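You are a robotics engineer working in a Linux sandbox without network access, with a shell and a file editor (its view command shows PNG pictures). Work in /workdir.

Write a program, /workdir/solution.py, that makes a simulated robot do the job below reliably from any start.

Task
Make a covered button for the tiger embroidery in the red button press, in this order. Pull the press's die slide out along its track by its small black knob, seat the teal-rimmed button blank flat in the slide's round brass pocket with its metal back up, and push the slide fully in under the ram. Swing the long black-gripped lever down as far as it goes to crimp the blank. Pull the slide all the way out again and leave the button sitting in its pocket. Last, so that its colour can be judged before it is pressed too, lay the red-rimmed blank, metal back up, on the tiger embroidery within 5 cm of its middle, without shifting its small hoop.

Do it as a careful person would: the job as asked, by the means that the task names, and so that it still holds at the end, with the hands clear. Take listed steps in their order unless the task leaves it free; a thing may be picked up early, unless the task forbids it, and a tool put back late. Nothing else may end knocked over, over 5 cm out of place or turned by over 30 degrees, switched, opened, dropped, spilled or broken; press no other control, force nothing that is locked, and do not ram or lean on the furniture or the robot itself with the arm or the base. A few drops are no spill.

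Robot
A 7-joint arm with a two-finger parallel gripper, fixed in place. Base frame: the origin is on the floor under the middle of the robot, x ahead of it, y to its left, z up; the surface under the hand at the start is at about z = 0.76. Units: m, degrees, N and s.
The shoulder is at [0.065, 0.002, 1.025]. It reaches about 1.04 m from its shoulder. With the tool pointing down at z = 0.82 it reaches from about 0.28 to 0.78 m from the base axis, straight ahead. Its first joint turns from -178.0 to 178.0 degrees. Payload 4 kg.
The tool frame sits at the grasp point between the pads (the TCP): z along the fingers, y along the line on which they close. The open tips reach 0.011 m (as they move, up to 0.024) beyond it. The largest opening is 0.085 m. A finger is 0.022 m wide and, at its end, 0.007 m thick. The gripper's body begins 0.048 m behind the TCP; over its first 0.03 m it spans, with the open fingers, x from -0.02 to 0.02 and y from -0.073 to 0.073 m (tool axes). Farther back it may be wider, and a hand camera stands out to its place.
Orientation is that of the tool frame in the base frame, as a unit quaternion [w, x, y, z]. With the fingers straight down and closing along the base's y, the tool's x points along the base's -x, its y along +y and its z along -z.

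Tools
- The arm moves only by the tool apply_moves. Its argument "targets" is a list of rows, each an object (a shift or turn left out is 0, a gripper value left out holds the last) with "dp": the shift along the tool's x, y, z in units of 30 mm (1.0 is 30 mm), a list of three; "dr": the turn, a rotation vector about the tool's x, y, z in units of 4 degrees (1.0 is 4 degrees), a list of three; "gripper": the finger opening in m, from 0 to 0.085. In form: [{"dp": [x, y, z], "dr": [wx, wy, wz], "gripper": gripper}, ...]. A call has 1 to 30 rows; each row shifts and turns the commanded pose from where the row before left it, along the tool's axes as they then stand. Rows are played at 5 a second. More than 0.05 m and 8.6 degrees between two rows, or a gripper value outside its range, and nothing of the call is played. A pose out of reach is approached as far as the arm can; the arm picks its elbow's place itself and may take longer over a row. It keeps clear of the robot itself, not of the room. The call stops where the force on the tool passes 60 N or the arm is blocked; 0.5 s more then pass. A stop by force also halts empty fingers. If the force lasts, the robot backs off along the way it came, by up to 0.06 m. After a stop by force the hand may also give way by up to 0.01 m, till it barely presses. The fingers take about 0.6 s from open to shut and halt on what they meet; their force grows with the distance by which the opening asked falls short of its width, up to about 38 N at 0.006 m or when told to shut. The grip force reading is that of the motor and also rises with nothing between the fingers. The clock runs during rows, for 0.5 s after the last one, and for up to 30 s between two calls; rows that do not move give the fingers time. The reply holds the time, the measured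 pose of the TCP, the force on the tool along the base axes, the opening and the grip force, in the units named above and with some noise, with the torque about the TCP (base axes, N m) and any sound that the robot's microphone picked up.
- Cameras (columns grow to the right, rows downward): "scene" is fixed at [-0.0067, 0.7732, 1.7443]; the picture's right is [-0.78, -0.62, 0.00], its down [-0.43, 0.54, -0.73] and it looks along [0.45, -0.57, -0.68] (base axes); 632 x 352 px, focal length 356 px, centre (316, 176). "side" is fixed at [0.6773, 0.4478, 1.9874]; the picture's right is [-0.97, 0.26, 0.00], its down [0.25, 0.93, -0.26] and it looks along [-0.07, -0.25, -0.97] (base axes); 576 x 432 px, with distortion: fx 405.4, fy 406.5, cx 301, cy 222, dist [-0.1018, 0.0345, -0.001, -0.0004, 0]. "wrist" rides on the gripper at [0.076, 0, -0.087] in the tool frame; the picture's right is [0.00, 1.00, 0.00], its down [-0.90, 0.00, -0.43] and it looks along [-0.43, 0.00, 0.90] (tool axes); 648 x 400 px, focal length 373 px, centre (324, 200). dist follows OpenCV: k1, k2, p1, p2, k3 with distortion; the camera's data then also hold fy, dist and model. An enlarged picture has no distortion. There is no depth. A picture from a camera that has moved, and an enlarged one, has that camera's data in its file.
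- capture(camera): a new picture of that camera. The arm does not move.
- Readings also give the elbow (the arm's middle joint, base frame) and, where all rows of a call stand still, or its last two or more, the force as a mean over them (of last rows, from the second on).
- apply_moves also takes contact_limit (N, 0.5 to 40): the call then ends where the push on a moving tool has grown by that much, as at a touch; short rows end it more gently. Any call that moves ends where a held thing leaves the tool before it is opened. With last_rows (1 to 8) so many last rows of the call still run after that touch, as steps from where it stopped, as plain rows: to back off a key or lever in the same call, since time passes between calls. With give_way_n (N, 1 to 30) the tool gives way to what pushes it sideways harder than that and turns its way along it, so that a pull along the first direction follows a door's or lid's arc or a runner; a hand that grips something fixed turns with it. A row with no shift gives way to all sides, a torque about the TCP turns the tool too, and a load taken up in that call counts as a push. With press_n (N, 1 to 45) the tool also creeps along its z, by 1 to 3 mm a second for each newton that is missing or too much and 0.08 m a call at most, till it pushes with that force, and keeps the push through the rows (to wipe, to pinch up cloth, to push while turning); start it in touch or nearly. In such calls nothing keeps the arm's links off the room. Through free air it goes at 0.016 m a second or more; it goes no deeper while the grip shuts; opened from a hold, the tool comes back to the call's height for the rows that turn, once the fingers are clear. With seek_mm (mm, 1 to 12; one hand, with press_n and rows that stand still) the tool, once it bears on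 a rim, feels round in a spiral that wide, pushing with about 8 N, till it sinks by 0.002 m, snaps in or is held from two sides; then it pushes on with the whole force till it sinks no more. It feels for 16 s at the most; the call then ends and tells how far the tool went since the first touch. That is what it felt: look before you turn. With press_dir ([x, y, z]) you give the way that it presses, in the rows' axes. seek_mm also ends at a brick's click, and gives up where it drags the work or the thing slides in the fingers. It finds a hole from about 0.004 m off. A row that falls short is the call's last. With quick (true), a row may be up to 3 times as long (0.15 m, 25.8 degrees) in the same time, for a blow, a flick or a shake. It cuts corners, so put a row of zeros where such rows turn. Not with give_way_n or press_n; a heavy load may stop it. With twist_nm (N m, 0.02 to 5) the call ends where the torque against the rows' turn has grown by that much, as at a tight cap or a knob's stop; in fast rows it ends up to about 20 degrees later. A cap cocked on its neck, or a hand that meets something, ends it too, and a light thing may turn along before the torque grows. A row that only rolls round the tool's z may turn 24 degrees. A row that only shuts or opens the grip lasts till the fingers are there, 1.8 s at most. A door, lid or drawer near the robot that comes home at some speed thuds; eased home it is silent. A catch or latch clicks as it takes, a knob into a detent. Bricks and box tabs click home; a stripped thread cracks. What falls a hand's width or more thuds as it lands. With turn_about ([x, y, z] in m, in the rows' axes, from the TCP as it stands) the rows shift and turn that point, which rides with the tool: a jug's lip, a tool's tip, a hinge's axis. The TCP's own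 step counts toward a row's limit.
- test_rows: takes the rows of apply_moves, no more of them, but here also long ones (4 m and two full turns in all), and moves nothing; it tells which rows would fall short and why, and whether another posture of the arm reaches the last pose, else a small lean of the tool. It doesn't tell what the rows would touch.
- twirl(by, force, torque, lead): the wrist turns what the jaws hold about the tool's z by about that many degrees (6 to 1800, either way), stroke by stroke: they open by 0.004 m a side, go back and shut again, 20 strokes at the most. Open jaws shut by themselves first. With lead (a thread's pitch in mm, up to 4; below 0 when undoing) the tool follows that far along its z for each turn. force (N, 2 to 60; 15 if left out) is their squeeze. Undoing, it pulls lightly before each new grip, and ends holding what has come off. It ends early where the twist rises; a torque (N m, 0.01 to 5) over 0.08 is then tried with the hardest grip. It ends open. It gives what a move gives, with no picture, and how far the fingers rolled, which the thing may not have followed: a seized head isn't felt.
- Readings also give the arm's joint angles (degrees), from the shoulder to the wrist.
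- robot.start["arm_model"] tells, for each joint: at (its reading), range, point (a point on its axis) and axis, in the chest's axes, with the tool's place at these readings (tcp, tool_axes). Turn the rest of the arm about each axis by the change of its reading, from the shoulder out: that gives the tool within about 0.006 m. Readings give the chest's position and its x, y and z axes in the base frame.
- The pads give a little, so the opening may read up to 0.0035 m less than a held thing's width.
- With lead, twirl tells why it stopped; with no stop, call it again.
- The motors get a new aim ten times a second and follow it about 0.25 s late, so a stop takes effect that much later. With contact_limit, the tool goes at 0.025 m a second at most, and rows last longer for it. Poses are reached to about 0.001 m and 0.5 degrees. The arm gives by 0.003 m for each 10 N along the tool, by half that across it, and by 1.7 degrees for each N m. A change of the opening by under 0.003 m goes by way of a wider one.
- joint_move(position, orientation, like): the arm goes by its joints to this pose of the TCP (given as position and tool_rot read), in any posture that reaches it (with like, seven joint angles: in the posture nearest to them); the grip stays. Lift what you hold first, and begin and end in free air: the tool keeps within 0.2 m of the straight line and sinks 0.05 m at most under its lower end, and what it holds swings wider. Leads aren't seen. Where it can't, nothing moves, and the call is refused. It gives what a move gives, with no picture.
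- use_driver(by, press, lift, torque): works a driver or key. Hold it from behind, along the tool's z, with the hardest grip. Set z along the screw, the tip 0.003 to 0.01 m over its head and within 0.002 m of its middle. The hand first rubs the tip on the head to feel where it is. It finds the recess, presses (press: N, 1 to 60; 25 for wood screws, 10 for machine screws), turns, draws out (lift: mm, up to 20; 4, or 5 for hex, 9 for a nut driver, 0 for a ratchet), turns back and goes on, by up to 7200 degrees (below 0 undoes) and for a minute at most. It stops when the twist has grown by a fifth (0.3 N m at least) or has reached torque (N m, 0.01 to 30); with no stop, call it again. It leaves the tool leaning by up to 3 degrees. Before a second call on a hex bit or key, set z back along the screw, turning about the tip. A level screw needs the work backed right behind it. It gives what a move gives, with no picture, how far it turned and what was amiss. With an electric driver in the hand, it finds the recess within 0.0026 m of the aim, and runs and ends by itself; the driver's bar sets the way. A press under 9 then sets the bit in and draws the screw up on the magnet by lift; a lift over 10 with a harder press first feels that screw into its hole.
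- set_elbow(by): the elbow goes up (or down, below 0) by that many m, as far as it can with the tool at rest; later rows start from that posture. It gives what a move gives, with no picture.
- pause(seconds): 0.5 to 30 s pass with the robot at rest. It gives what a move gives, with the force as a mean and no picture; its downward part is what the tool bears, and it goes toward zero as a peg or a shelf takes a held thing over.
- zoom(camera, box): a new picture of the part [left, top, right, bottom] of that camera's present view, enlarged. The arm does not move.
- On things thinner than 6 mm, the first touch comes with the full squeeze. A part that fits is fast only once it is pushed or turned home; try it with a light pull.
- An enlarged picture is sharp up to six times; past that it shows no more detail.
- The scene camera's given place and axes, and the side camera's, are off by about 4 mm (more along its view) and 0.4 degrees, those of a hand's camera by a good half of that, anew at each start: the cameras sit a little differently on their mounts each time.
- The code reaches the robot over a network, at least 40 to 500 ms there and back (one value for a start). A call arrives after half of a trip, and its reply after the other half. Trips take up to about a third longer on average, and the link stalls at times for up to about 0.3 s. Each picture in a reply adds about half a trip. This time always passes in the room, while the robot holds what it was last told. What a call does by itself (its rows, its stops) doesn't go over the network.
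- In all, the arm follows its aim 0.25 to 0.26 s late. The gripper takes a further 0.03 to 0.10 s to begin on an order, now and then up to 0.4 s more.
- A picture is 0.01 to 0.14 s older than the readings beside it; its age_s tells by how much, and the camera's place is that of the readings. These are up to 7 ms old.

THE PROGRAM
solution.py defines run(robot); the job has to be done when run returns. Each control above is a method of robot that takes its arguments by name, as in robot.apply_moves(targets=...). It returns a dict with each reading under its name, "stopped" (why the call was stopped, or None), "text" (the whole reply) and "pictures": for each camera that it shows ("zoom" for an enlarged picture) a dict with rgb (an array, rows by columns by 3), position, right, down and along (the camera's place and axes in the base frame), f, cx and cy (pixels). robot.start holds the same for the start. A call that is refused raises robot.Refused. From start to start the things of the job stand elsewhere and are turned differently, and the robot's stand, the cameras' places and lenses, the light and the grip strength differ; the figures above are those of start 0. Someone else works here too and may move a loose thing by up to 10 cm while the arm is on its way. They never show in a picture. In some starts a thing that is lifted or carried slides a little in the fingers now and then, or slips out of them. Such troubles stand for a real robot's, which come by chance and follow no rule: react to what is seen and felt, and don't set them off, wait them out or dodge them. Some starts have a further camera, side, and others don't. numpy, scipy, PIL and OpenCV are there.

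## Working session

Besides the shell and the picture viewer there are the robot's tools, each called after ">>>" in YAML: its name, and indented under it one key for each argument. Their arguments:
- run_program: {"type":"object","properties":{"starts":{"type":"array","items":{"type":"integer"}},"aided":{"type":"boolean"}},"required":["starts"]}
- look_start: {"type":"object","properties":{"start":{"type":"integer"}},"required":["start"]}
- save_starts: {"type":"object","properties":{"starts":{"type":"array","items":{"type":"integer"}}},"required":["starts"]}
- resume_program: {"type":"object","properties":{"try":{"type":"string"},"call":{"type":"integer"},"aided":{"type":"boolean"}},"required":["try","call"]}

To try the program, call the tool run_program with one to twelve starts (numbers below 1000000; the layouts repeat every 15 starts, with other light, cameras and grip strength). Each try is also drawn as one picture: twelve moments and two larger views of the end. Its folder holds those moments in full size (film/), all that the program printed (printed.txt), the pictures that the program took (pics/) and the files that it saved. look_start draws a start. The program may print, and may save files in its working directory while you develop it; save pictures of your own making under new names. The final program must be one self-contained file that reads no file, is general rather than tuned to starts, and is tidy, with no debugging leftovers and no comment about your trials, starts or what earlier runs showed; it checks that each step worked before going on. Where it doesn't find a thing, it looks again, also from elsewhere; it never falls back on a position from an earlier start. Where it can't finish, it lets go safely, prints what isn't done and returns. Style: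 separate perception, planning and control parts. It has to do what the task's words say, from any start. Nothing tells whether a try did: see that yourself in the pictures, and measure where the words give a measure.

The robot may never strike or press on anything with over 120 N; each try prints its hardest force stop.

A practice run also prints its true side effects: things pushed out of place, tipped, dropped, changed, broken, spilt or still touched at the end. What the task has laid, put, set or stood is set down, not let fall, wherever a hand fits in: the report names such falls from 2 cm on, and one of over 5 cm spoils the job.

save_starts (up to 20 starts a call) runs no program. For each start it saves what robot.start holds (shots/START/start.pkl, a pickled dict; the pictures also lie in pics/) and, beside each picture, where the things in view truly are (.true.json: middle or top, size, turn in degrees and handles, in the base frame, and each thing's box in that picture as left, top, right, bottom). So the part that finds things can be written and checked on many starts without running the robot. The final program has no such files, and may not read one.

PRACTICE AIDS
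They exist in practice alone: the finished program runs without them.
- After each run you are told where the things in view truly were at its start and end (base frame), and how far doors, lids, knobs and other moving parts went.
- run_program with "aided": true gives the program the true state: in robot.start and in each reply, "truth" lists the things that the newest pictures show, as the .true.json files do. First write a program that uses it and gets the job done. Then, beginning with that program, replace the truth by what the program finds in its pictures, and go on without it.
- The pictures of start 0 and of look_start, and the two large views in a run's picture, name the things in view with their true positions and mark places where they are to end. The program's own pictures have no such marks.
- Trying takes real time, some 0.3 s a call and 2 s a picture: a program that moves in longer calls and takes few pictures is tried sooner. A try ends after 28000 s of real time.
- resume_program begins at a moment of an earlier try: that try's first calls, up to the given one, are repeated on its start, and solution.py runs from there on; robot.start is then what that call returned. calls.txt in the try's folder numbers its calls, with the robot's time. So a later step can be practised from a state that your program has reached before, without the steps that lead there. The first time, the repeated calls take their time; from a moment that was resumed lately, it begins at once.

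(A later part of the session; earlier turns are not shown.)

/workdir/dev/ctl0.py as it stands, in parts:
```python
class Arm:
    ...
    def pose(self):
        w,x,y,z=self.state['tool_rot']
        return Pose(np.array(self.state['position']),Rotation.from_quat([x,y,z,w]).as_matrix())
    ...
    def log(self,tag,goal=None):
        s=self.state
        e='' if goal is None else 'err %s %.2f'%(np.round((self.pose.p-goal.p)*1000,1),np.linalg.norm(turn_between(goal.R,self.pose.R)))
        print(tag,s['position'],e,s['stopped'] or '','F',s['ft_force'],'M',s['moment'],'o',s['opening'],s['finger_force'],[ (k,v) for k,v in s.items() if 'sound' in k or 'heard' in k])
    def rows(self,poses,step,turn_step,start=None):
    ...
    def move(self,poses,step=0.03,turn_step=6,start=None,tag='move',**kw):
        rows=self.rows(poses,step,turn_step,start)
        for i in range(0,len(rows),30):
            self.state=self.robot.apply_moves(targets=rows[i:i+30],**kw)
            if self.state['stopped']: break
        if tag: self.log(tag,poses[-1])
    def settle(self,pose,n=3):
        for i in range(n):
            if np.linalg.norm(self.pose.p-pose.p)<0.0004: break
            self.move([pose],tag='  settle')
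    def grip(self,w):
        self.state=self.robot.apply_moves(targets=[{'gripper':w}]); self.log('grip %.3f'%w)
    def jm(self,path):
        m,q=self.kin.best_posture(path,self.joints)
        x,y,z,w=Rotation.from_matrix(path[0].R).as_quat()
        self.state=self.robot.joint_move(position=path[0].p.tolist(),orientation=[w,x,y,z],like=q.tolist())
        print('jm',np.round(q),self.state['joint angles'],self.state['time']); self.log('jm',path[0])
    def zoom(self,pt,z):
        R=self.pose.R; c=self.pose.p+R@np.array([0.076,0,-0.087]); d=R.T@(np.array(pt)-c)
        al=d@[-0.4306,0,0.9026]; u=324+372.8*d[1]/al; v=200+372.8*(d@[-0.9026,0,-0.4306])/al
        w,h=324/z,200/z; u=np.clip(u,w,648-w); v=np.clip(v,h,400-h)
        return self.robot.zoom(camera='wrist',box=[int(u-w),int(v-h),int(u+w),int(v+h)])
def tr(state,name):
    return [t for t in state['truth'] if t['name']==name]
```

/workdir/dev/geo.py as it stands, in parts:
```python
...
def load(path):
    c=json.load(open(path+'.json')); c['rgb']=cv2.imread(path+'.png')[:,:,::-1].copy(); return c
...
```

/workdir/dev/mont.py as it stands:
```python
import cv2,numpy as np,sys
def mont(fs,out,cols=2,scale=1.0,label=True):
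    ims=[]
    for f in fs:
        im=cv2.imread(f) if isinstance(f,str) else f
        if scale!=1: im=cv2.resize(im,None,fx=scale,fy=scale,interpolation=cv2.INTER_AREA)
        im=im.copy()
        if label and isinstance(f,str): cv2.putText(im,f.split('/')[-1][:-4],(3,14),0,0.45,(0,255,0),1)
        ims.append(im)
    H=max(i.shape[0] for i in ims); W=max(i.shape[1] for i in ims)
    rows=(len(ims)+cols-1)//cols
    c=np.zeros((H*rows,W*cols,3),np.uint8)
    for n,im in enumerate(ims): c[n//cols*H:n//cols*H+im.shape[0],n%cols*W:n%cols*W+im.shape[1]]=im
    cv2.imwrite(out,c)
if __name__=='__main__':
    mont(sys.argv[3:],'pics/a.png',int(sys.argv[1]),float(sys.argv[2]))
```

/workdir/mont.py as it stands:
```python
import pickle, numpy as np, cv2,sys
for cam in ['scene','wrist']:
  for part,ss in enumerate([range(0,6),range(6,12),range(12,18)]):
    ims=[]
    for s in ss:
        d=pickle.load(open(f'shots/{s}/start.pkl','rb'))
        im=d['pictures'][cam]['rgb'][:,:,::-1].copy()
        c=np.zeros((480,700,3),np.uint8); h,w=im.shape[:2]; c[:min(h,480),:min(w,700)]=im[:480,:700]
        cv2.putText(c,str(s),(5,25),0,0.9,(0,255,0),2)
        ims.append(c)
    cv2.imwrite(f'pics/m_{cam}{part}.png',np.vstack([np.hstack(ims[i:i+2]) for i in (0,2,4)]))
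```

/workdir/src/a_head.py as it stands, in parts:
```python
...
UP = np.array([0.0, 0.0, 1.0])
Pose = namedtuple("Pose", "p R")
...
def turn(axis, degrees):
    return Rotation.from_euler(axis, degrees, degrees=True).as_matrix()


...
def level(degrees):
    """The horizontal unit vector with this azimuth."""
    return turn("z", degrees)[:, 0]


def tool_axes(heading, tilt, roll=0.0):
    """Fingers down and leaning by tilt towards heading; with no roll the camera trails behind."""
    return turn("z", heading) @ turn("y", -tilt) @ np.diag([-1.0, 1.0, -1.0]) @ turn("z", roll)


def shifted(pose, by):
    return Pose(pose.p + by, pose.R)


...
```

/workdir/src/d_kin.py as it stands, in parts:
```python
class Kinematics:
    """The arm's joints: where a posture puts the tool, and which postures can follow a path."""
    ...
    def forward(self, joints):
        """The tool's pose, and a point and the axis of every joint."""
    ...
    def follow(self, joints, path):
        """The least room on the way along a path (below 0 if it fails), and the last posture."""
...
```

```bash
cd /workdir; cat >> dev/ctl0.py <<'E'
import builtins
_log=open('log.txt','w')
def print(*a,**k): builtins.print(*a,**k,file=_log,flush=True)
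E
cat > dev/e3.py <<'E'
def run(robot):
    a=Arm(robot); 
    O=np.array([0.86,0.01,0.76]); h=0; Rp=turn('z',h); W=lambda *x:O+Rp@np.array(x)
    R=tool_axes(h,30); b=-0.017*R[:,2]
    hov=Pose(W(-0.16,0,0.2),R); kn=Pose(W(-0.04,0,0.038)+b,R)
    a.jm([hov,kn,shifted(kn,-0.08*level(h))])
    a.grip(0.04)
    pre=shifted(kn,-0.03*R[:,2])
    a.move([pre],start=hov)
    for i in range(3):
        a.state=robot.apply_moves(targets=[{}]); a.log('zero',pre)
    for i in range(4):
        a.move([Pose(a.pose.p+0.5*(pre.p-a.pose.p),a.pose.R)],tag=None); a.log('half',pre)
        a.state=robot.apply_moves(targets=[{}]); a.log('zero',pre)
    a.move([kn],0.005,start=pre)
    a.state=robot.apply_moves(targets=[{}]); a.log('zero',kn)
    a.grip(0.0)
    a.move([shifted(kn,-0.086*level(h))],0.005,start=kn,contact_limit=8); print(a.state['text'])
    a.grip(0.04)
    a.move([shifted(a.pose,-0.05*R[:,2]),hov]); robot.capture(camera='wrist')
    # blank
    B=np.array([0.306,0.126,0.76]); R=tool_axes(-150,15); b=-0.0235*R[:,2]
    up=Pose(B+[0,0,0.2],R); g=Pose(B+b+[0,0,0.006],R)
    a.jm([up,g]); a.grip(0.045)
    pre=shifted(g,0.02*UP); a.move([pre]); a.settle(pre,1)
    a.move([shifted(g,-0.01*UP)],0.002,contact_limit=3); print(a.state['text'])
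    for hz in (0.004,0.007,0.009,0.011,0.013,0.005):
        g=Pose(B+b+[0,0,hz],R); a.move([g],0.005); a.settle(g,1); a.grip(0.0); a.zoom(B+[0,0,0.01],2); a.grip(0.045)
    a.grip(0.0)
    a.move([shifted(g,0.05*UP)],0.01); a.zoom(a.pose.p+0.02*R[:,2],2)
    a.move([up])
    R=tool_axes(h,15); b=-0.0235*R[:,2]
    pk=Pose(W(-0.08,0,0.024+0.005)+b,R); hov=Pose(W(-0.14,0,0.2),R)
    a.jm([hov,pk]); pre=shifted(pk,0.03*UP); a.move([pre]); a.settle(pre,1); robot.capture(camera='wrist'); a.zoom(W(-0.08,0,0.04),2)
    a.move([shifted(pk,-0.003*UP)],0.002,contact_limit=3); print(a.state['text']); a.zoom(W(-0.08,0,0.04),2)
    a.grip(0.04); a.zoom(W(-0.08,0,0.04),2)
    print(tr(robot.capture(camera='wrist'),'button blank'))
    a.move([shifted(a.pose,0.05*UP),hov]); a.zoom(W(-0.08,0,0.03),4)
E
cat src/a_head.py src/d_kin.py dev/ctl0.py dev/e3.py > solution.py
```

```text
(no output)
```

>>> run_program:
  starts: [0]
  aided: true

```text
start 0: the program ran to its end; ended at 104 s after 72 calls; force stops 0; side effects: press lever was not taken as far as it goes; picture: runs/005_start0/film.png
truly, at the start (base frame, m): die slide middle [0.849, 0.01, 0.78], slid to 0.0 (shut 0.0, open 0.08); button blank middle [0.306, 0.126, 0.767], turned 133.0 degrees; press die top [0.86, 0.01, 0.784], turned -90.0 degrees; press lever middle [0.887, -0.024, 0.984], turned to -0.0 degrees (shut 0.0, open 90.0); button blank middle [0.365, 0.408, 0.767], turned 71.0 degrees; tiger embroidery hoop middle [0.613, 0.565, 0.767], turned 10.0 degrees; winder crank middle [0.534, -0.03, 0.823], turned to 0.0 degrees (shut 0.0, open 360.0); winder chuck middle [0.565, 0.07, 0.806], turned to 0.0 degrees (shut 0.0, open 360.0)
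truly, at the end (base frame, m): die slide middle [0.769, 0.01, 0.78], slid to 0.08 (shut 0.0, open 0.08); button blank middle [0.299, 0.121, 0.767], turned 129.0 degrees; press die top [0.78, 0.01, 0.784], turned -90.0 degrees; press lever middle [0.887, -0.024, 0.984], turned to -0.0 degrees (shut 0.0, open 90.0); button blank middle [0.365, 0.408, 0.767], turned 71.0 degrees; tiger embroidery hoop middle [0.613, 0.565, 0.767], turned 10.0 degrees; press ram middle [0.86, 0.01, 0.874], slid to 0.0 (shut -0.001, open 0.031); winder chuck middle [0.565, 0.07, 0.806], turned to 0.0 degrees (shut 0.0, open 360.0); empty spool middle [0.665, 0.15, 0.78], turned -90.0 degrees; winder crank middle [0.534, -0.03, 0.823], turned to 0.0 degrees (shut 0.0, open 360.0); button blank middle [0.745, 0.16, 0.767], turned -10.0 degrees; empty spool middle [0.68, 0.195, 0.78], turned -90.0 degrees; floss cone middle [0.565, 0.18, 0.824], turned -90.0 degrees; floss bobbin middle [0.755, 0.295, 0.763], turned -105.0 degrees; floss bobbin middle [0.902, 0.245, 0.767], turned -87.0 degrees; bobbin box lid middle [0.874, 0.32, 0.784], turned to -0.0 degrees (shut 0.0, open 100.0)
truly, parts that move: die slide slides from 0 (shut) to 80 (open) mm: 0 at the start, 0 to 80 on the way, 80 at the end; press lever turns from 0 (shut) to 90 (open) degrees: -0 at the start, -0 to -0 on the way, -0 at the end; winder crank turns from 0 (shut) to 360 (open) degrees: 0 at the start, 0 to 0 on the way, 0 at the end; winder chuck turns from 0 (shut) to 360 (open) degrees: 0 at the start, 0 to 0 on the way, 0 at the end; press ram slides from -1 (shut) to 31 (open) mm: 0 at the start, 0 to 0 on the way, 0 at the end; bobbin box lid turns from 0 (shut) to 100 (open) degrees: -0 at the start, -0 to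 -0 on the way, -0 at the end
```

```bash
cd /workdir; d=$(ls -d runs/* | tail -1); ls $d; grep -vE '^(chest|elbow|joints allow|tool_rot|finger_force|time|moment|opening)' $d/log.txt | sed 's/ M \[[^]]*\]//' | cut -c1-220;  python3 dev/mont.py 3 0.66 $(ls $d/pics/*zoom.png)
```

```text
calls.txt
film
film.png
log.txt
pics
printed.txt
solution.py
jm [-27.  39. -48.  89.  51.  41. 140.] [-27.0, 39.3, -47.5, 88.5, 51.0, 40.5, 140.7] 6.9
jm [0.6998, 0.0097, 0.9598] err [-0.2 -0.3 -0.2] 0.09  F [0.2, 0.6, 0.0] o 0.0851 0.1 []
grip 0.040 [0.6998, 0.0098, 0.9601]   F [0.6, 0.1, -0.4] o 0.0404 0.0 []
move [0.7972, 0.009, 0.8375] err [ 0.7 -1.  -1.2] 0.15  F [0.7, 0.4, -0.1] o 0.0404 0.0 []
zero [0.7964, 0.0085, 0.8376] err [-0.1 -1.5 -1.1] 0.12  F [-1.0, -0.4, 0.3] o 0.0404 0.2 []
zero [0.7964, 0.0085, 0.8376] err [-0.1 -1.5 -1.1] 0.15  F [-0.2, 0.7, -0.6] o 0.0404 0.0 []
zero [0.7964, 0.0085, 0.8376] err [-0.1 -1.5 -1.1] 0.15  F [-0.2, -1.2, -0.5] o 0.0404 0.1 []
half [0.7965, 0.0102, 0.8392] err [0.  0.2 0.5] 0.12  F [0.8, -0.5, 0.1] o 0.0404 0.1 []
zero [0.7964, 0.0101, 0.8391] err [-0.1  0.1  0.4] 0.15  F [0.2, 0.3, -0.8] o 0.0404 0.2 []
half [0.7964, 0.0101, 0.8391] err [-0.1  0.1  0.4] 0.15  F [1.2, -0.9, 0.0] o 0.0404 0.0 []
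zero [0.7964, 0.0102, 0.8391] err [-0.1  0.2  0.4] 0.15  F [-0.3, 0.2, 0.4] o 0.0404 0.0 []
half [0.7964, 0.0101, 0.8391] err [-0.1  0.1  0.4] 0.15  F [-0.4, -0.5, -0.5] o 0.0404 0.1 []
zero [0.7964, 0.0101, 0.8391] err [-0.1  0.1  0.4] 0.15  F [-0.5, 0.2, 0.0] o 0.0404 0.1 []
half [0.7964, 0.0101, 0.8391] err [-0.1  0.1  0.4] 0.15  F [1.0, 0.3, 0.2] o 0.0404 0.1 []
zero [0.7964, 0.0101, 0.8391] err [-0.1  0.1  0.4] 0.15  F [-0.4, 0.0, -0.1] o 0.0404 0.2 []
move [0.8111, 0.0108, 0.8113] err [-0.4  0.8 -1.4] 0.09  F [-0.6, 0.6, -0.2] o 0.0404 0.0 []
zero [0.8109, 0.0105, 0.8118] err [-0.6  0.5 -0.9] 0.15  F [1.1, 0.1, -0.1] o 0.0404 0.1 []
grip 0.000 [0.8109, 0.01, 0.8119]   F [0.3, -1.0, -0.4] o 0.0161 37.4 []
move [0.7308, 0.0099, 0.8119] err [ 5.3 -0.1 -0.8] 0.02 stopped in row 18: the force on the tool changed by as much as was asked; the commanded pose now lies on the row's line, as far along as the tool got F [1.8, -2.9, 
position: [0.7308, 0.0099, 0.8119]
ft_force: [1.8, -2.9, -0.4]
joint angles: [-16.4, 51.0, -29.7, 90.6, 65.9, 23.3, 125.0]
stopped in row 18: the force on the tool changed by as much as was asked; the commanded pose now lies on the row's line, as far along as the tool got
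grip 0.040 [0.7302, 0.0114, 0.8135]   F [0.2, 0.6, -0.5] o 0.04 0.1 []
move [0.6993, 0.0086, 0.9603] err [-0.7 -1.4  0.3] 0.12  F [0.3, -0.5, -0.5] o 0.04 0.1 []
jm [  1.  16. -33. 110.   8.  72.  -8.] [2.7, 15.7, -30.7, 110.1, 7.3, 71.4, -6.6] 40.6
jm [0.3061, 0.1261, 0.96] err [0.1 0.1 0. ] 0.30  F [0.8, 0.6, -0.2] o 0.04 0.0 []
grip 0.045 [0.3062, 0.1261, 0.9599]   F [-0.4, 0.0, 0.0] o 0.045 0.0 []
move [0.3093, 0.1268, 0.8094] err [-2.  -2.2  0.7] 0.30  F [0.2, -0.3, -0.4] o 0.045 0.1 []
  settle [0.3117, 0.1299, 0.8083] err [ 0.4  0.9 -0.4] 0.56  F [-0.6, 1.2, 0.9] o 0.045 0.0 []
move [0.3119, 0.1302, 0.7838] err [0.6 1.2 5.1] 0.37 stopped in row 14: the force on the tool changed by as much as was asked; the commanded pose now lies on the row's line, as far along as the tool got F [-0.2, -0.3, -0
position: [0.3119, 0.1302, 0.7838]
ft_force: [-0.2, -0.3, -0.3]
joint angles: [10.8, 37.2, -23.3, 121.5, 20.7, 40.7, -19.1]
stopped in row 14: the force on the tool changed by as much as was asked; the commanded pose now lies on the row's line, as far along as the tool got
move [0.313, 0.1295, 0.7861] err [ 1.7  0.5 -0.6] 0.46  F [0.3, 0.6, -0.3] o 0.045 0.1 []
  settle [0.3103, 0.1289, 0.7867] err [-1.  -0.1  0. ] 0.33  F [-0.1, -0.5, -0.4] o 0.045 0.1 []
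grip 0.000 [0.3106, 0.1289, 0.7869]   F [0.1, 1.1, 0.4] o 0.0286 37.5 []
grip 0.045 [0.3106, 0.1289, 0.7869]   F [1.0, 0.0, -0.8] o 0.0455 0.0 []
move [0.3114, 0.1295, 0.7894] err [ 0.1  0.5 -0.3] 0.48  F [-0.4, -0.4, -0.5] o 0.0455 0.2 []
  settle [0.3108, 0.1286, 0.7902] err [-0.5 -0.4  0.5] 0.35  F [-0.4, -0.1, 0.4] o 0.0455 0.0 []
grip 0.000 [0.3127, 0.1301, 0.795]   F [0.8, 0.4, 12.9] o 0.0 27.9 []
grip 0.045 [0.3126, 0.13, 0.7953]   F [1.1, -0.3, 0.2] o 0.0446 0.0 []
move [0.3087, 0.1279, 0.7862] err [-2.6 -1.1 -5.5] 0.14  F [-0.7, 0.2, -0.4] o 0.0446 0.1 []
  settle [0.3124, 0.129, 0.7913] err [ 1.1 -0.  -0.4] 0.15  F [0.1, -0.6, -0.4] o 0.0446 0.2 []
grip 0.000 [0.3134, 0.1295, 0.7941]   F [0.0, 0.2, 8.3] o 0.0 27.9 []
grip 0.045 [0.3134, 0.1296, 0.7945]   F [-0.5, -0.3, -0.5] o 0.0456 0.0 []
move [0.3098, 0.1282, 0.7912] err [-1.5 -0.8 -2.5] 0.14  F [-0.1, 0.2, 0.0] o 0.0456 0.0 []
  settle [0.3119, 0.1298, 0.7936] err [ 0.6  0.8 -0.1] 0.25  F [-1.0, -0.4, -0.4] o 0.0456 0.1 []
grip 0.000 [0.3127, 0.1303, 0.7944]   F [1.2, 0.2, 4.9] o 0.0 28.5 []
grip 0.045 [0.312, 0.1299, 0.7933]   F [-0.4, 0.0, -0.3] o 0.0455 0.0 []
move [0.3112, 0.1293, 0.7964] err [-0.1  0.3  0.7] 0.15  F [-0.9, -0.5, -0.4] o 0.0455 0.0 []
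  settle [0.3118, 0.1283, 0.7955] err [ 0.5 -0.7 -0.2] 0.16  F [0.1, 0.2, 0.2] o 0.0455 0.0 []
grip 0.000 [0.3119, 0.1284, 0.7956]   F [-0.6, 0.1, -0.2] o 0.0002 29.5 []
grip 0.045 [0.3118, 0.1284, 0.7956]   F [0.6, 0.0, -0.1] o 0.0456 0.0 []
move [0.3113, 0.1295, 0.7872] err [ 0.   0.5 -0.5] 0.49  F [-0.7, 0.5, 0.2] o 0.0456 0.0 []
  settle [0.3113, 0.1288, 0.7881] err [ 0.  -0.2  0.4] 0.32  F [-1.5, 0.1, 0.1] o 0.0456 0.0 []
grip 0.000 [0.313, 0.1299, 0.7931]   F [0.4, 1.3, 13.3] o 0.0001 28.0 []
grip 0.045 [0.313, 0.1301, 0.7939]   F [-0.3, 0.5, -0.3] o 0.0456 0.0 []
grip 0.000 [0.313, 0.1301, 0.7939]   F [0.3, -0.5, 1.1] o 0.0 29.0 []
move [0.3089, 0.1278, 0.8313] err [-2.4 -1.2 -6.4] 0.41  F [-0.5, -0.2, -0.1] o 0.0 29.5 []
move [0.3064, 0.1247, 0.9626] err [ 0.4 -1.3  2.6] 0.24  F [0.0, -0.4, -0.3] o 0.0 29.6 []
jm [ 20.  45.  41.  65. 147. -65.  19.] [20.2, 44.8, 41.1, 65.3, 147.2, -64.9, 18.6] 91.7
jm [0.7199, 0.0101, 0.9604] err [-0.1  0.1  0.4] 0.29  F [-0.1, -0.1, 0.0] o 0.0 28.8 []
move [0.7746, 0.0115, 0.8443] err [0.7 1.5 2.6] 0.31  F [-0.6, 0.0, 0.1] o 0.0 29.4 []
  settle [0.7741, 0.0102, 0.8399] err [ 0.2  0.2 -1.8] 0.17  F [-0.1, -0.4, -0.2] o 0.0 29.6 []
move [0.773, 0.0095, 0.8113] err [-0.9 -0.5  2.6] 0.35 stopped in row 16: the force on the tool changed by as much as was asked; the commanded pose now lies on the row's line, as far along as the tool got F [-0.6, 0.2, 0
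position: [0.773, 0.0095, 0.8113]
ft_force: [-0.6, 0.2, 0.6]
joint angles: [16.1, 60.3, 36.7, 61.1, 140.2, -54.1, 21.4]
stopped in row 16: the force on the tool changed by as much as was asked; the commanded pose now lies on the row's line, as far along as the tool got
grip 0.040 [0.7729, 0.0098, 0.8108]   F [-1.0, -0.8, 0.6] o 0.0398 0.3 []
[{'name': 'button blank', 'centre': [0.299, 0.121, 0.767], 'size': [0.029, 0.029, 0.014], 'yaw': 129.0, 'tilt': 0, 'foot_top_z': [0.76, 0.774]}, {'name': 'button blank', 'centre': [0.365, 0.408, 0.767], 'size': [0.029, 0
move [0.7211, 0.0094, 0.959] err [ 1.1 -0.6 -1. ] 0.26  F [0.0, 0.1, -0.4] o 0.0398 0.1 []
```

View /workdir/pics/a.png

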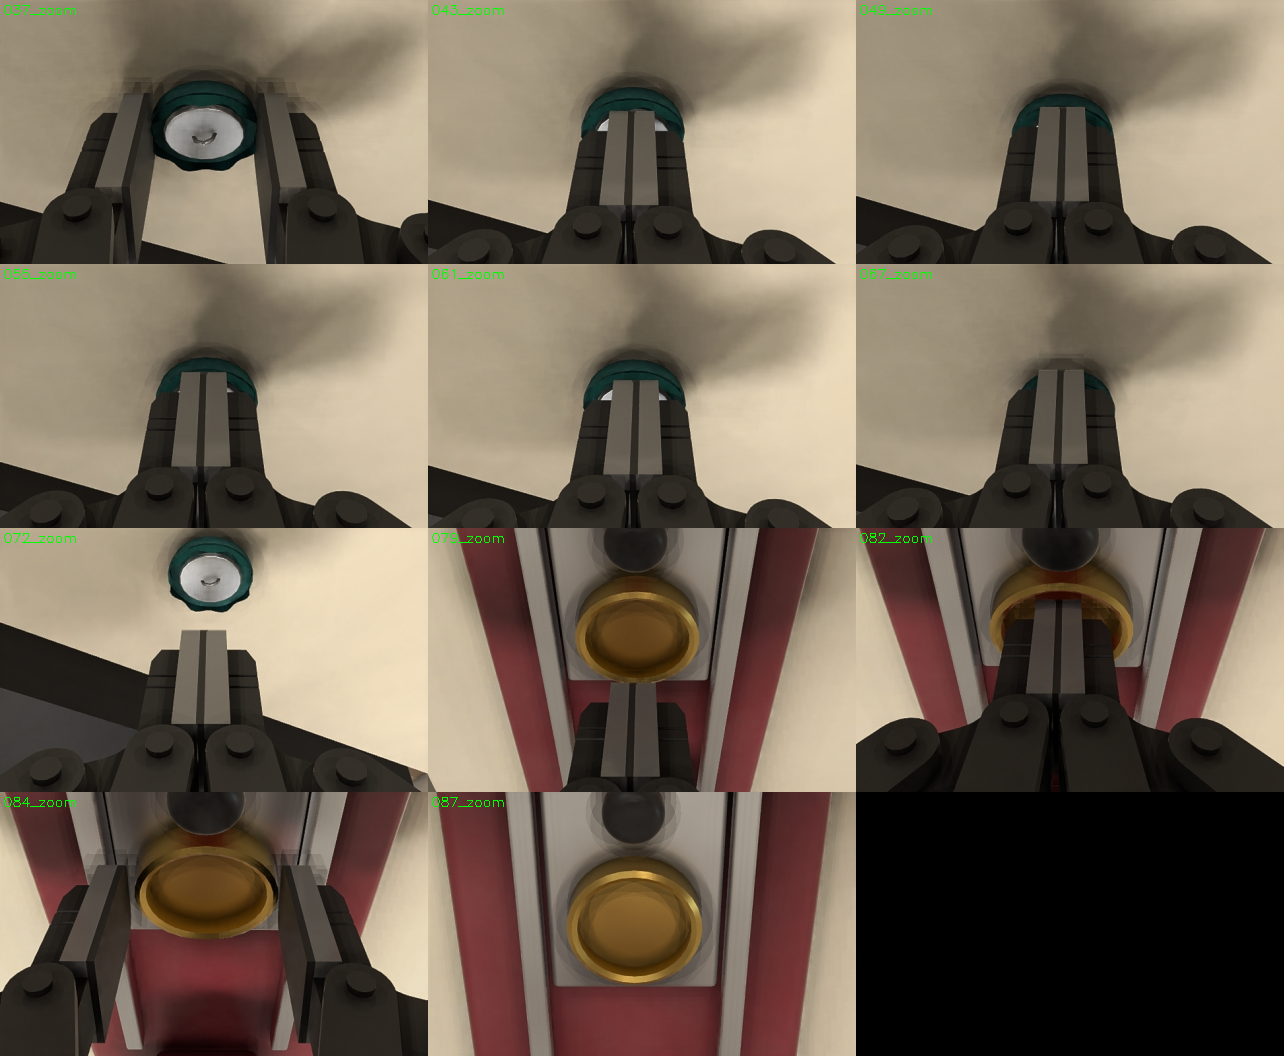

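```bash
cd /workdir; python3 - <<'E'
s=open('dev/ctl0.py').read()
s=s.replace("""            if np.linalg.norm(self.pose.p-pose.p)<0.0004: break
            self.move([pose],tag='  settle')""","""            if np.linalg.norm(self.pose.p-pose.p)<0.0005: break
            self.move([Pose(self.pose.p+0.55*(pose.p-self.pose.p),self.pose.R)],tag=None)
        self.log('  settled %d'%i,pose)""")
s=s.replace("s['stopped'] or ''","(s['stopped'] or '')[:45]").replace("'M',s['moment'],","").replace("[ (k,v) for k,v in s.items() if 'sound' in k or 'heard' in k]","*[(k,v) for k,v in s.items() if k not in KNOWN]")
s+='''
KNOWN=['stopped', 'text', 'time', 'position', 'tool_rot', 'ft_force', 'moment', 'opening', 'finger_force', 'joint angles', 'elbow', "joints allow a turn about the tool's z of", 'chest position', 'chest axes', 'truth', 'pictures','arm_model']
'''
open('dev/ctl0.py','w').write(s)
E
cat > dev/e4.py <<'E'
O=np.array([0.86,0.01,0.76]); h=0; Rp=turn('z',h); W=lambda *x:O+Rp@np.array(x)
def slide(a,x0,x1):
    R=tool_axes(h,30); b=-0.017*R[:,2]
    hov=Pose(W(-0.16,0,0.2),R); kn=Pose(W(-0.04+x0,0,0.038)+b,R); end=Pose(W(-0.04+x1,0,0.038)+b,R)
    a.jm([hov,kn,end]); a.grip(0.04)
    pre=shifted(kn,-0.03*R[:,2])
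    a.move([pre]); a.move([kn],0.005); a.settle(kn); a.grip(0.0)
    a.move([end],0.005,contact_limit=8)
    a.grip(0.04)
    a.move([shifted(a.pose,-0.05*R[:,2]),hov]); r=a.robot.capture(camera='wrist'); print(tr(r,'die slide')[0]['now'],tr(r,'button blank')[0])
def run(robot):
    a=Arm(robot); 
    slide(a,0,-0.086)
    B=np.array([0.306,0.126,0.76]); R=tool_axes(-150,15); b=-0.0233*R[:,2]-0.004*R[:,0]
    up=Pose(B+[0,0,0.2],R); g=Pose(B+b+[0,0,0.003],R)
    a.jm([up,g]); a.grip(0.04)
    pre=shifted(g,0.01*UP); a.move([pre]); a.settle(pre); a.move([g],0.005); a.settle(g)
    a.grip(0.0); held=a.pose.R.T@(B-a.pose.p); print('held',held)
    a.move([shifted(g,0.05*UP)],0.01); a.zoom(a.pose.p+0.02*R[:,2],2)
    a.move([up])
    R=tool_axes(h,15); b=-R@held
    pk=Pose(W(-0.08,0,0.024)+b,R); hov=Pose(W(-0.14,0,0.2),R)
    a.jm([hov,pk]); pre=shifted(pk,0.035*UP); a.move([pre]); a.settle(pre); robot.capture(camera='wrist'); a.zoom(W(-0.08,0,0.045),2)
    pre=shifted(pk,0.01*UP); a.move([pre],0.005); a.settle(pre)
    a.move([shifted(a.pose,-0.012*UP)],0.001,contact_limit=3); a.log('touch',pk); a.zoom(W(-0.08,0,0.04),2)
    a.grip(0.04); a.zoom(W(-0.08,0,0.04),2)
    print(tr(robot.capture(camera='wrist'),'button blank')[0])
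    a.move([shifted(a.pose,0.05*UP),hov]); a.zoom(W(-0.08,0,0.03),4)
    slide(a,-0.08,0.006)
    def lev(ang):
        an=np.radians(ang-2.7); R=tool_axes(h,98-ang)
        return Pose(W(0.022-0.15*np.sin(an),-0.034,0.125+0.15*np.cos(an))-0.008*R[:,2],R)
    pre=shifted(lev(0),-0.12*lev(0).R[:,2])
    a.move([shifted(a.pose,-0.05*level(h)+0.05*UP)])
    a.jm([pre]+[lev(x) for x in range(0,100,10)]); a.grip(0.06); robot.capture(camera='wrist')
    a.move([lev(0)],0.01); a.settle(lev(0)); a.grip(0); robot.capture(camera='wrist')
    last=0
    for x in (10,20,30,40,50,60,65,70,75,80,83,86,88,90,92,94,96):
        a.move([lev(y) for y in np.linspace(last,x,4)[1:]],start=lev(last),tag='lever %d'%x); last=x
        if x>=60:
            r=robot.capture(camera='wrist'); print('    ',[ (t['name'],t['now']) for t in r['truth'] if t['name'] in('press lever','press ram')],a.state['moment'])
        if np.linalg.norm(a.state['ft_force'])>35: break
    robot.zoom(camera='scene',box=[230,70,350,200])
    a.move([lev(y) for y in np.linspace(last,45,12)[1:]],start=lev(last),tag='lever back')
    a.move([lev(y) for y in np.linspace(45,10,12)[1:]],start=lev(45),tag='lever back')
    a.grip(0.06); robot.pause(seconds=1); r=robot.capture(camera='wrist'); print('    ',[ (t['name'],t['now']) for t in r['truth'] if t['name'] in('press lever','press ram')])
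    a.move([shifted(a.pose,-0.1*a.pose.R[:,2])])
    slide(a,0,-0.086); a.zoom(W(-0.08,0,0.03),4)
E
cat src/a_head.py src/d_kin.py dev/ctl0.py dev/e4.py > solution.py
```

```text
(no output)
```

>>> run_program:
  starts: [0]
  aided: true

```text
start 0: the program crashed; ended at 49 s after 27 calls; force stops 0; side effects: button blank teal is still touched; press lever was not taken as far as it goes; picture: runs/006_start0/film.png
truly, at the start (base frame, m): die slide middle [0.849, 0.01, 0.78], slid to 0.0 (shut 0.0, open 0.08); button blank middle [0.306, 0.126, 0.767], turned 133.0 degrees; press die top [0.86, 0.01, 0.784], turned -90.0 degrees; press lever middle [0.887, -0.024, 0.984], turned to -0.0 degrees (shut 0.0, open 90.0); button blank middle [0.365, 0.408, 0.767], turned 71.0 degrees; tiger embroidery hoop middle [0.613, 0.565, 0.767], turned 10.0 degrees; winder crank middle [0.534, -0.03, 0.823], turned to 0.0 degrees (shut 0.0, open 360.0); winder chuck middle [0.565, 0.07, 0.806], turned to 0.0 degrees (shut 0.0, open 360.0)
truly, at the end (base frame, m): die slide middle [0.769, 0.01, 0.78], slid to 0.08 (shut 0.0, open 0.08); button blank middle [0.305, 0.127, 0.941], turned 132.0 degrees; press die top [0.78, 0.01, 0.784], turned -90.0 degrees; press lever middle [0.887, -0.024, 0.984], turned to -0.0 degrees (shut 0.0, open 90.0); button blank middle [0.365, 0.408, 0.767], turned 71.0 degrees; tiger embroidery hoop middle [0.613, 0.565, 0.767], turned 10.0 degrees; floss cone middle [0.565, 0.18, 0.824], turned -90.0 degrees; winder chuck middle [0.565, 0.07, 0.806], turned to 0.0 degrees (shut 0.0, open 360.0); winder crank middle [0.534, -0.03, 0.823], turned to 0.0 degrees (shut 0.0, open 360.0); empty spool middle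 [0.665, 0.15, 0.78], turned -90.0 degrees; practice hoop middle [0.59, 0.352, 0.765], turned -70.0 degrees; empty spool middle [0.68, 0.195, 0.78], turned -90.0 degrees
truly, parts that move: die slide slides from 0 (shut) to 80 (open) mm: 0 at the start, 0 to 80 on the way, 80 at the end; press lever turns from 0 (shut) to 90 (open) degrees: -0 at the start, -0 to -0 on the way, -0 at the end; winder crank turns from 0 (shut) to 360 (open) degrees: 0 at the start, 0 to 0 on the way, 0 at the end; winder chuck turns from 0 (shut) to 360 (open) degrees: 0 at the start, 0 to 0 on the way, 0 at the end; press ram slides from -1 (shut) to 31 (open) mm: 0 at the start, 0 to 0 on the way, 0 at the end
Traceback (most recent call last):
  File "solution.py", line 236, in run
    a.jm([hov,pk]); pre=shifted(pk,0.035*UP); a.move([pre]); a.settle(pre); robot.capture(camera='wrist'); a.zoom(W(-0.08,0,0.045),2)
    ~~~~^^^^^^^^^^
  File "solution.py", line 200, in jm
    self.state=self.robot.joint_move(position=path[0].p.tolist(),orientation=[w,x,y,z],like=q.tolist())
               ~~~~~~~~~~~~~~~~~~~~~^^^^^^^^^^^^^^^^^^^^^^^^^^^^^^^^^^^^^^^^^^^^^^^^^^^^^^^^^^^^^^^^^^^
Refused: it found no way there; nothing moved
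```

```bash
cd /workdir; d=$(ls -d runs/* | tail -1); cat $d/log.txt | grep -v '^jm' | cut -c1-200;  python3 dev/mont.py 3 0.66 $(ls $d/pics/*zoom.png) $(ls $d/pics/*wrist.png | sed -n '6,7p')
```

```text
grip 0.040 [0.7002, 0.01, 0.9602]   F [0.7, 0.0, 0.1] o 0.0402 0.1 ('mean force', [0.05, -0.02, 0.13])
move [0.7965, 0.0081, 0.8378] err [ 0.  -1.9 -0.9] 0.23  F [0.1, -0.3, -0.1] o 0.0402 0.1
move [0.8104, 0.0112, 0.8136] err [-1.1  1.2  0.9] 0.23  F [-0.2, 0.5, -0.6] o 0.0402 0.1
  settled 2 [0.8118, 0.0109, 0.8128] err [0.3 0.9 0.1] 0.23  F [0.1, 0.3, -0.1] o 0.0402 0.1
grip 0.000 [0.8115, 0.0102, 0.8125]   F [-0.6, -1.9, 0.6] o 0.016 38.4 ('mean force', [-0.31, -0.83, 0.26])
move [0.7315, 0.01, 0.8126] err [ 6.   0.  -0.1] 0.31 stopped in row 18: the force on the tool chan F [1.2, -0.5, 0.5] o 0.016 37.7 ('stopped in row 18', "the force on the tool changed by as much as w
grip 0.040 [0.7309, 0.0108, 0.8127]   F [0.6, -0.5, 0.2] o 0.04 0.1 ('mean force', [0.17, 0.12, 0.47])
move [0.7009, 0.0093, 0.9622] err [ 0.9 -0.7  2.2] 0.49  F [0.1, 0.0, 0.6] o 0.04 0.1
0.08 {'name': 'button blank', 'centre': [0.306, 0.126, 0.767], 'size': [0.029, 0.029, 0.014], 'yaw': 133.0, 'tilt': 0, 'foot_top_z': [0.76, 0.774]}
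grip 0.040 [0.306, 0.1261, 0.9605]   F [-0.1, 0.8, 0.3] o 0.04 0.1 ('mean force', [-0.01, -0.14, 0.11])
move [0.3077, 0.1269, 0.7954] err [-0.2 -0.2 -1.1] 0.38  F [0.2, -0.4, -0.3] o 0.04 0.1
  settled 2 [0.3086, 0.1277, 0.7969] err [0.7 0.6 0.4] 0.44  F [0.0, -0.2, -0.1] o 0.04 0.1
move [0.3079, 0.1274, 0.7874] err [0.  0.3 0.9] 0.50  F [-0.5, 0.4, 0.4] o 0.04 0.1
  settled 2 [0.3064, 0.1275, 0.7867] err [-1.5  0.4  0.2] 0.41  F [-0.3, -0.7, 0.5] o 0.04 0.0
grip 0.000 [0.3069, 0.128, 0.7869]   F [-0.6, 1.2, 0.9] o 0.029 37.8 ('mean force', [-0.1, 0.19, 0.03])
held [0.00534589 0.0012995  0.02642258]
move [0.3068, 0.1254, 0.8361] err [-1.1 -1.7 -0.4] 0.25  F [-0.3, -0.3, -0.6] o 0.029 37.9
move [0.3076, 0.128, 0.9613] err [1.6 2.  1.3] 0.14  F [-0.4, 0.5, -1.0] o 0.029 37.3
```

View /workdir/pics/a.png

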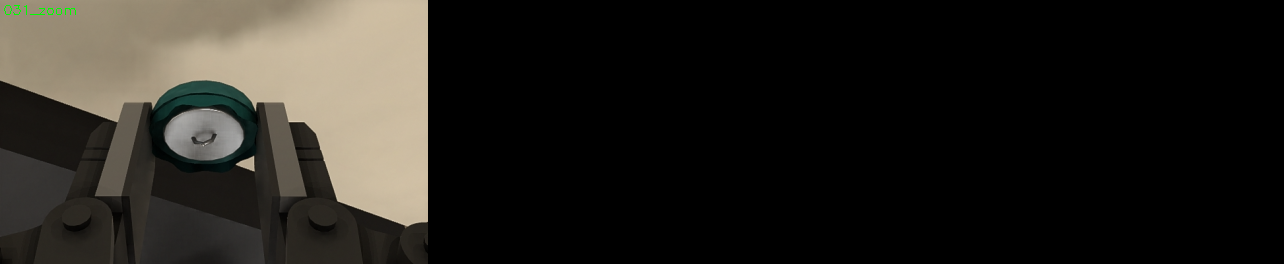

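```bash
cd /workdir; cat > dev/t5.py <<'E'
import pickle,time
exec(open('src/a_head.py').read()+open('src/d_kin.py').read())
np.set_printoptions(precision=0,suppress=True,linewidth=200)
d=pickle.load(open('shots/0/start.pkl','rb')); k=Kinematics(d)
seqs=[[[26.0, 18.5, 36.0, 78.0, -12.2, 77.2, -170.7],[16.8, 41.6, 31.8, 68.2, -23.6, 66.1, -165.8],[15.6, 45.6, 28.8, 73.3, -29.2, 47.3, -161.3],[11.3, 45.5, 17.4, 87.1, -38.9, 16.6, -148.6]],
[[48.6, 78.8, 112.0, 114.8, -121.5, 83.0, -112.8],[36.9, 66.8, 113.3, 76.4, -92.7, 95.5, -137.4],[64.1, 54.6, 114.8, 93.8, -57.9, 100.2, -137.7],[101.0, 73.4, 115.1, 97.4, -75.1, 97.9, -157.2],[92.5, 80.3, 101.0, 92.6, -79.8, 100.3, -158.2],[106.7, 88.6, 104.7, 113.4, -91.9, 85.6, -153.1]],
[[107.4, -28.1, 68.7, 81.3, 27.4, 107.5, 147.7],[141.7, -44.4, 99.1, 74.1, 43.8, 95.3, 145.8],[149.1, -56.9, 106.9, 70.1, 58.7, 79.2, 146.1],[146.7, -58.9, 113.0, 84.3, 74.6, 55.3, 132.0],[138.6, -46.9, 111.9, 103.7, 90.8, 42.1, 109.5],[146.7, -50.1, 101.1, 68.0, 60.0, 78.8, 147.0]],
[[-27.1, 39.3, -47.5, 88.5, 50.6, 40.4, 141.1],[-16.1, 51.0, -29.5, 90.3, 65.6, 23.4, 125.3]],
[[2.7, 15.7, -30.7, 110.1, 7.3, 71.4, -6.6],[10.8, 37.2, -23.3, 121.5, 20.7, 40.7, -19.1]],
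[[20.2, 44.8, 41.1, 65.3, 147.2, -64.9, 18.6],[16.1, 60.3, 36.7, 61.1, 140.2, -54.1, 21.4]]]
for s in seqs:
    for a,b in zip(s,s[1:]):
        a,b=np.array(a),np.array(b)
        r,q=k.follow(a,[k.forward(b)[0]]); print(b-a, None if q is None else q-b)
E
python3 dev/t5.py
```

```text
[ -9.  23.  -4. -10. -11. -11.   5.] [-0. -0. -0.  0.  0. -0. -0.]
[ -1.   4.  -3.   5.  -6. -19.   4.] [-0. -0. -0.  0.  0. -0. -0.]
[ -4.  -0. -11.  14. -10. -31.  13.] [-0. -0. -0. -0.  0. -0. -0.]
[-12. -12.   1. -38.  29.  12. -25.] [ 0. -1. -1.  0.  1. -1.  0.]
[ 27. -12.   2.  17.  35.   5.  -0.] [-6. 10. 11. -0. -8. 14.  7.]
[ 37.  19.   0.   4. -17.  -2. -20.] [-0.  0.  0.  0. -0.  0.  0.]
[ -8.   7. -14.  -5.  -5.   2.  -1.] [-0.  0.  0.  0. -0.  0.  0.]
[ 14.   8.   4.  21. -12. -15.   5.] [ 0. -0. -0.  0.  0. -0.  0.]
[ 34. -16.  30.  -7.  16. -12.  -2.] [ 0.  1.  1.  0. -1. -0.  1.]
[  7. -12.   8.  -4.  15. -16.   0.] [ 0.  0.  0. -0. -0. -0.  0.]
[ -2.  -2.   6.  14.  16. -24. -14.] [-0. -0. -0.  0.  0.  0. -0.]
[ -8.  12.  -1.  19.  16. -13. -22.] [ 0.  1.  1. -0. -1. -1.  0.]
[  8.  -3. -11. -36. -31.  37.  38.] [ 0.  2.  4.  0. -3. -2.  1.]
[ 11.  12.  18.   2.  15. -17. -16.] [-1.  0. -1. -0.  1.  1. -1.]
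[  8.  22.   7.  11.  13. -31. -13.] [ 0. -0.  0.  0. -0. -0.  0.]
[-4. 16. -4. -4. -7. 11.  3.] [-0. -0. -1. -0.  1.  0. -0.]
```

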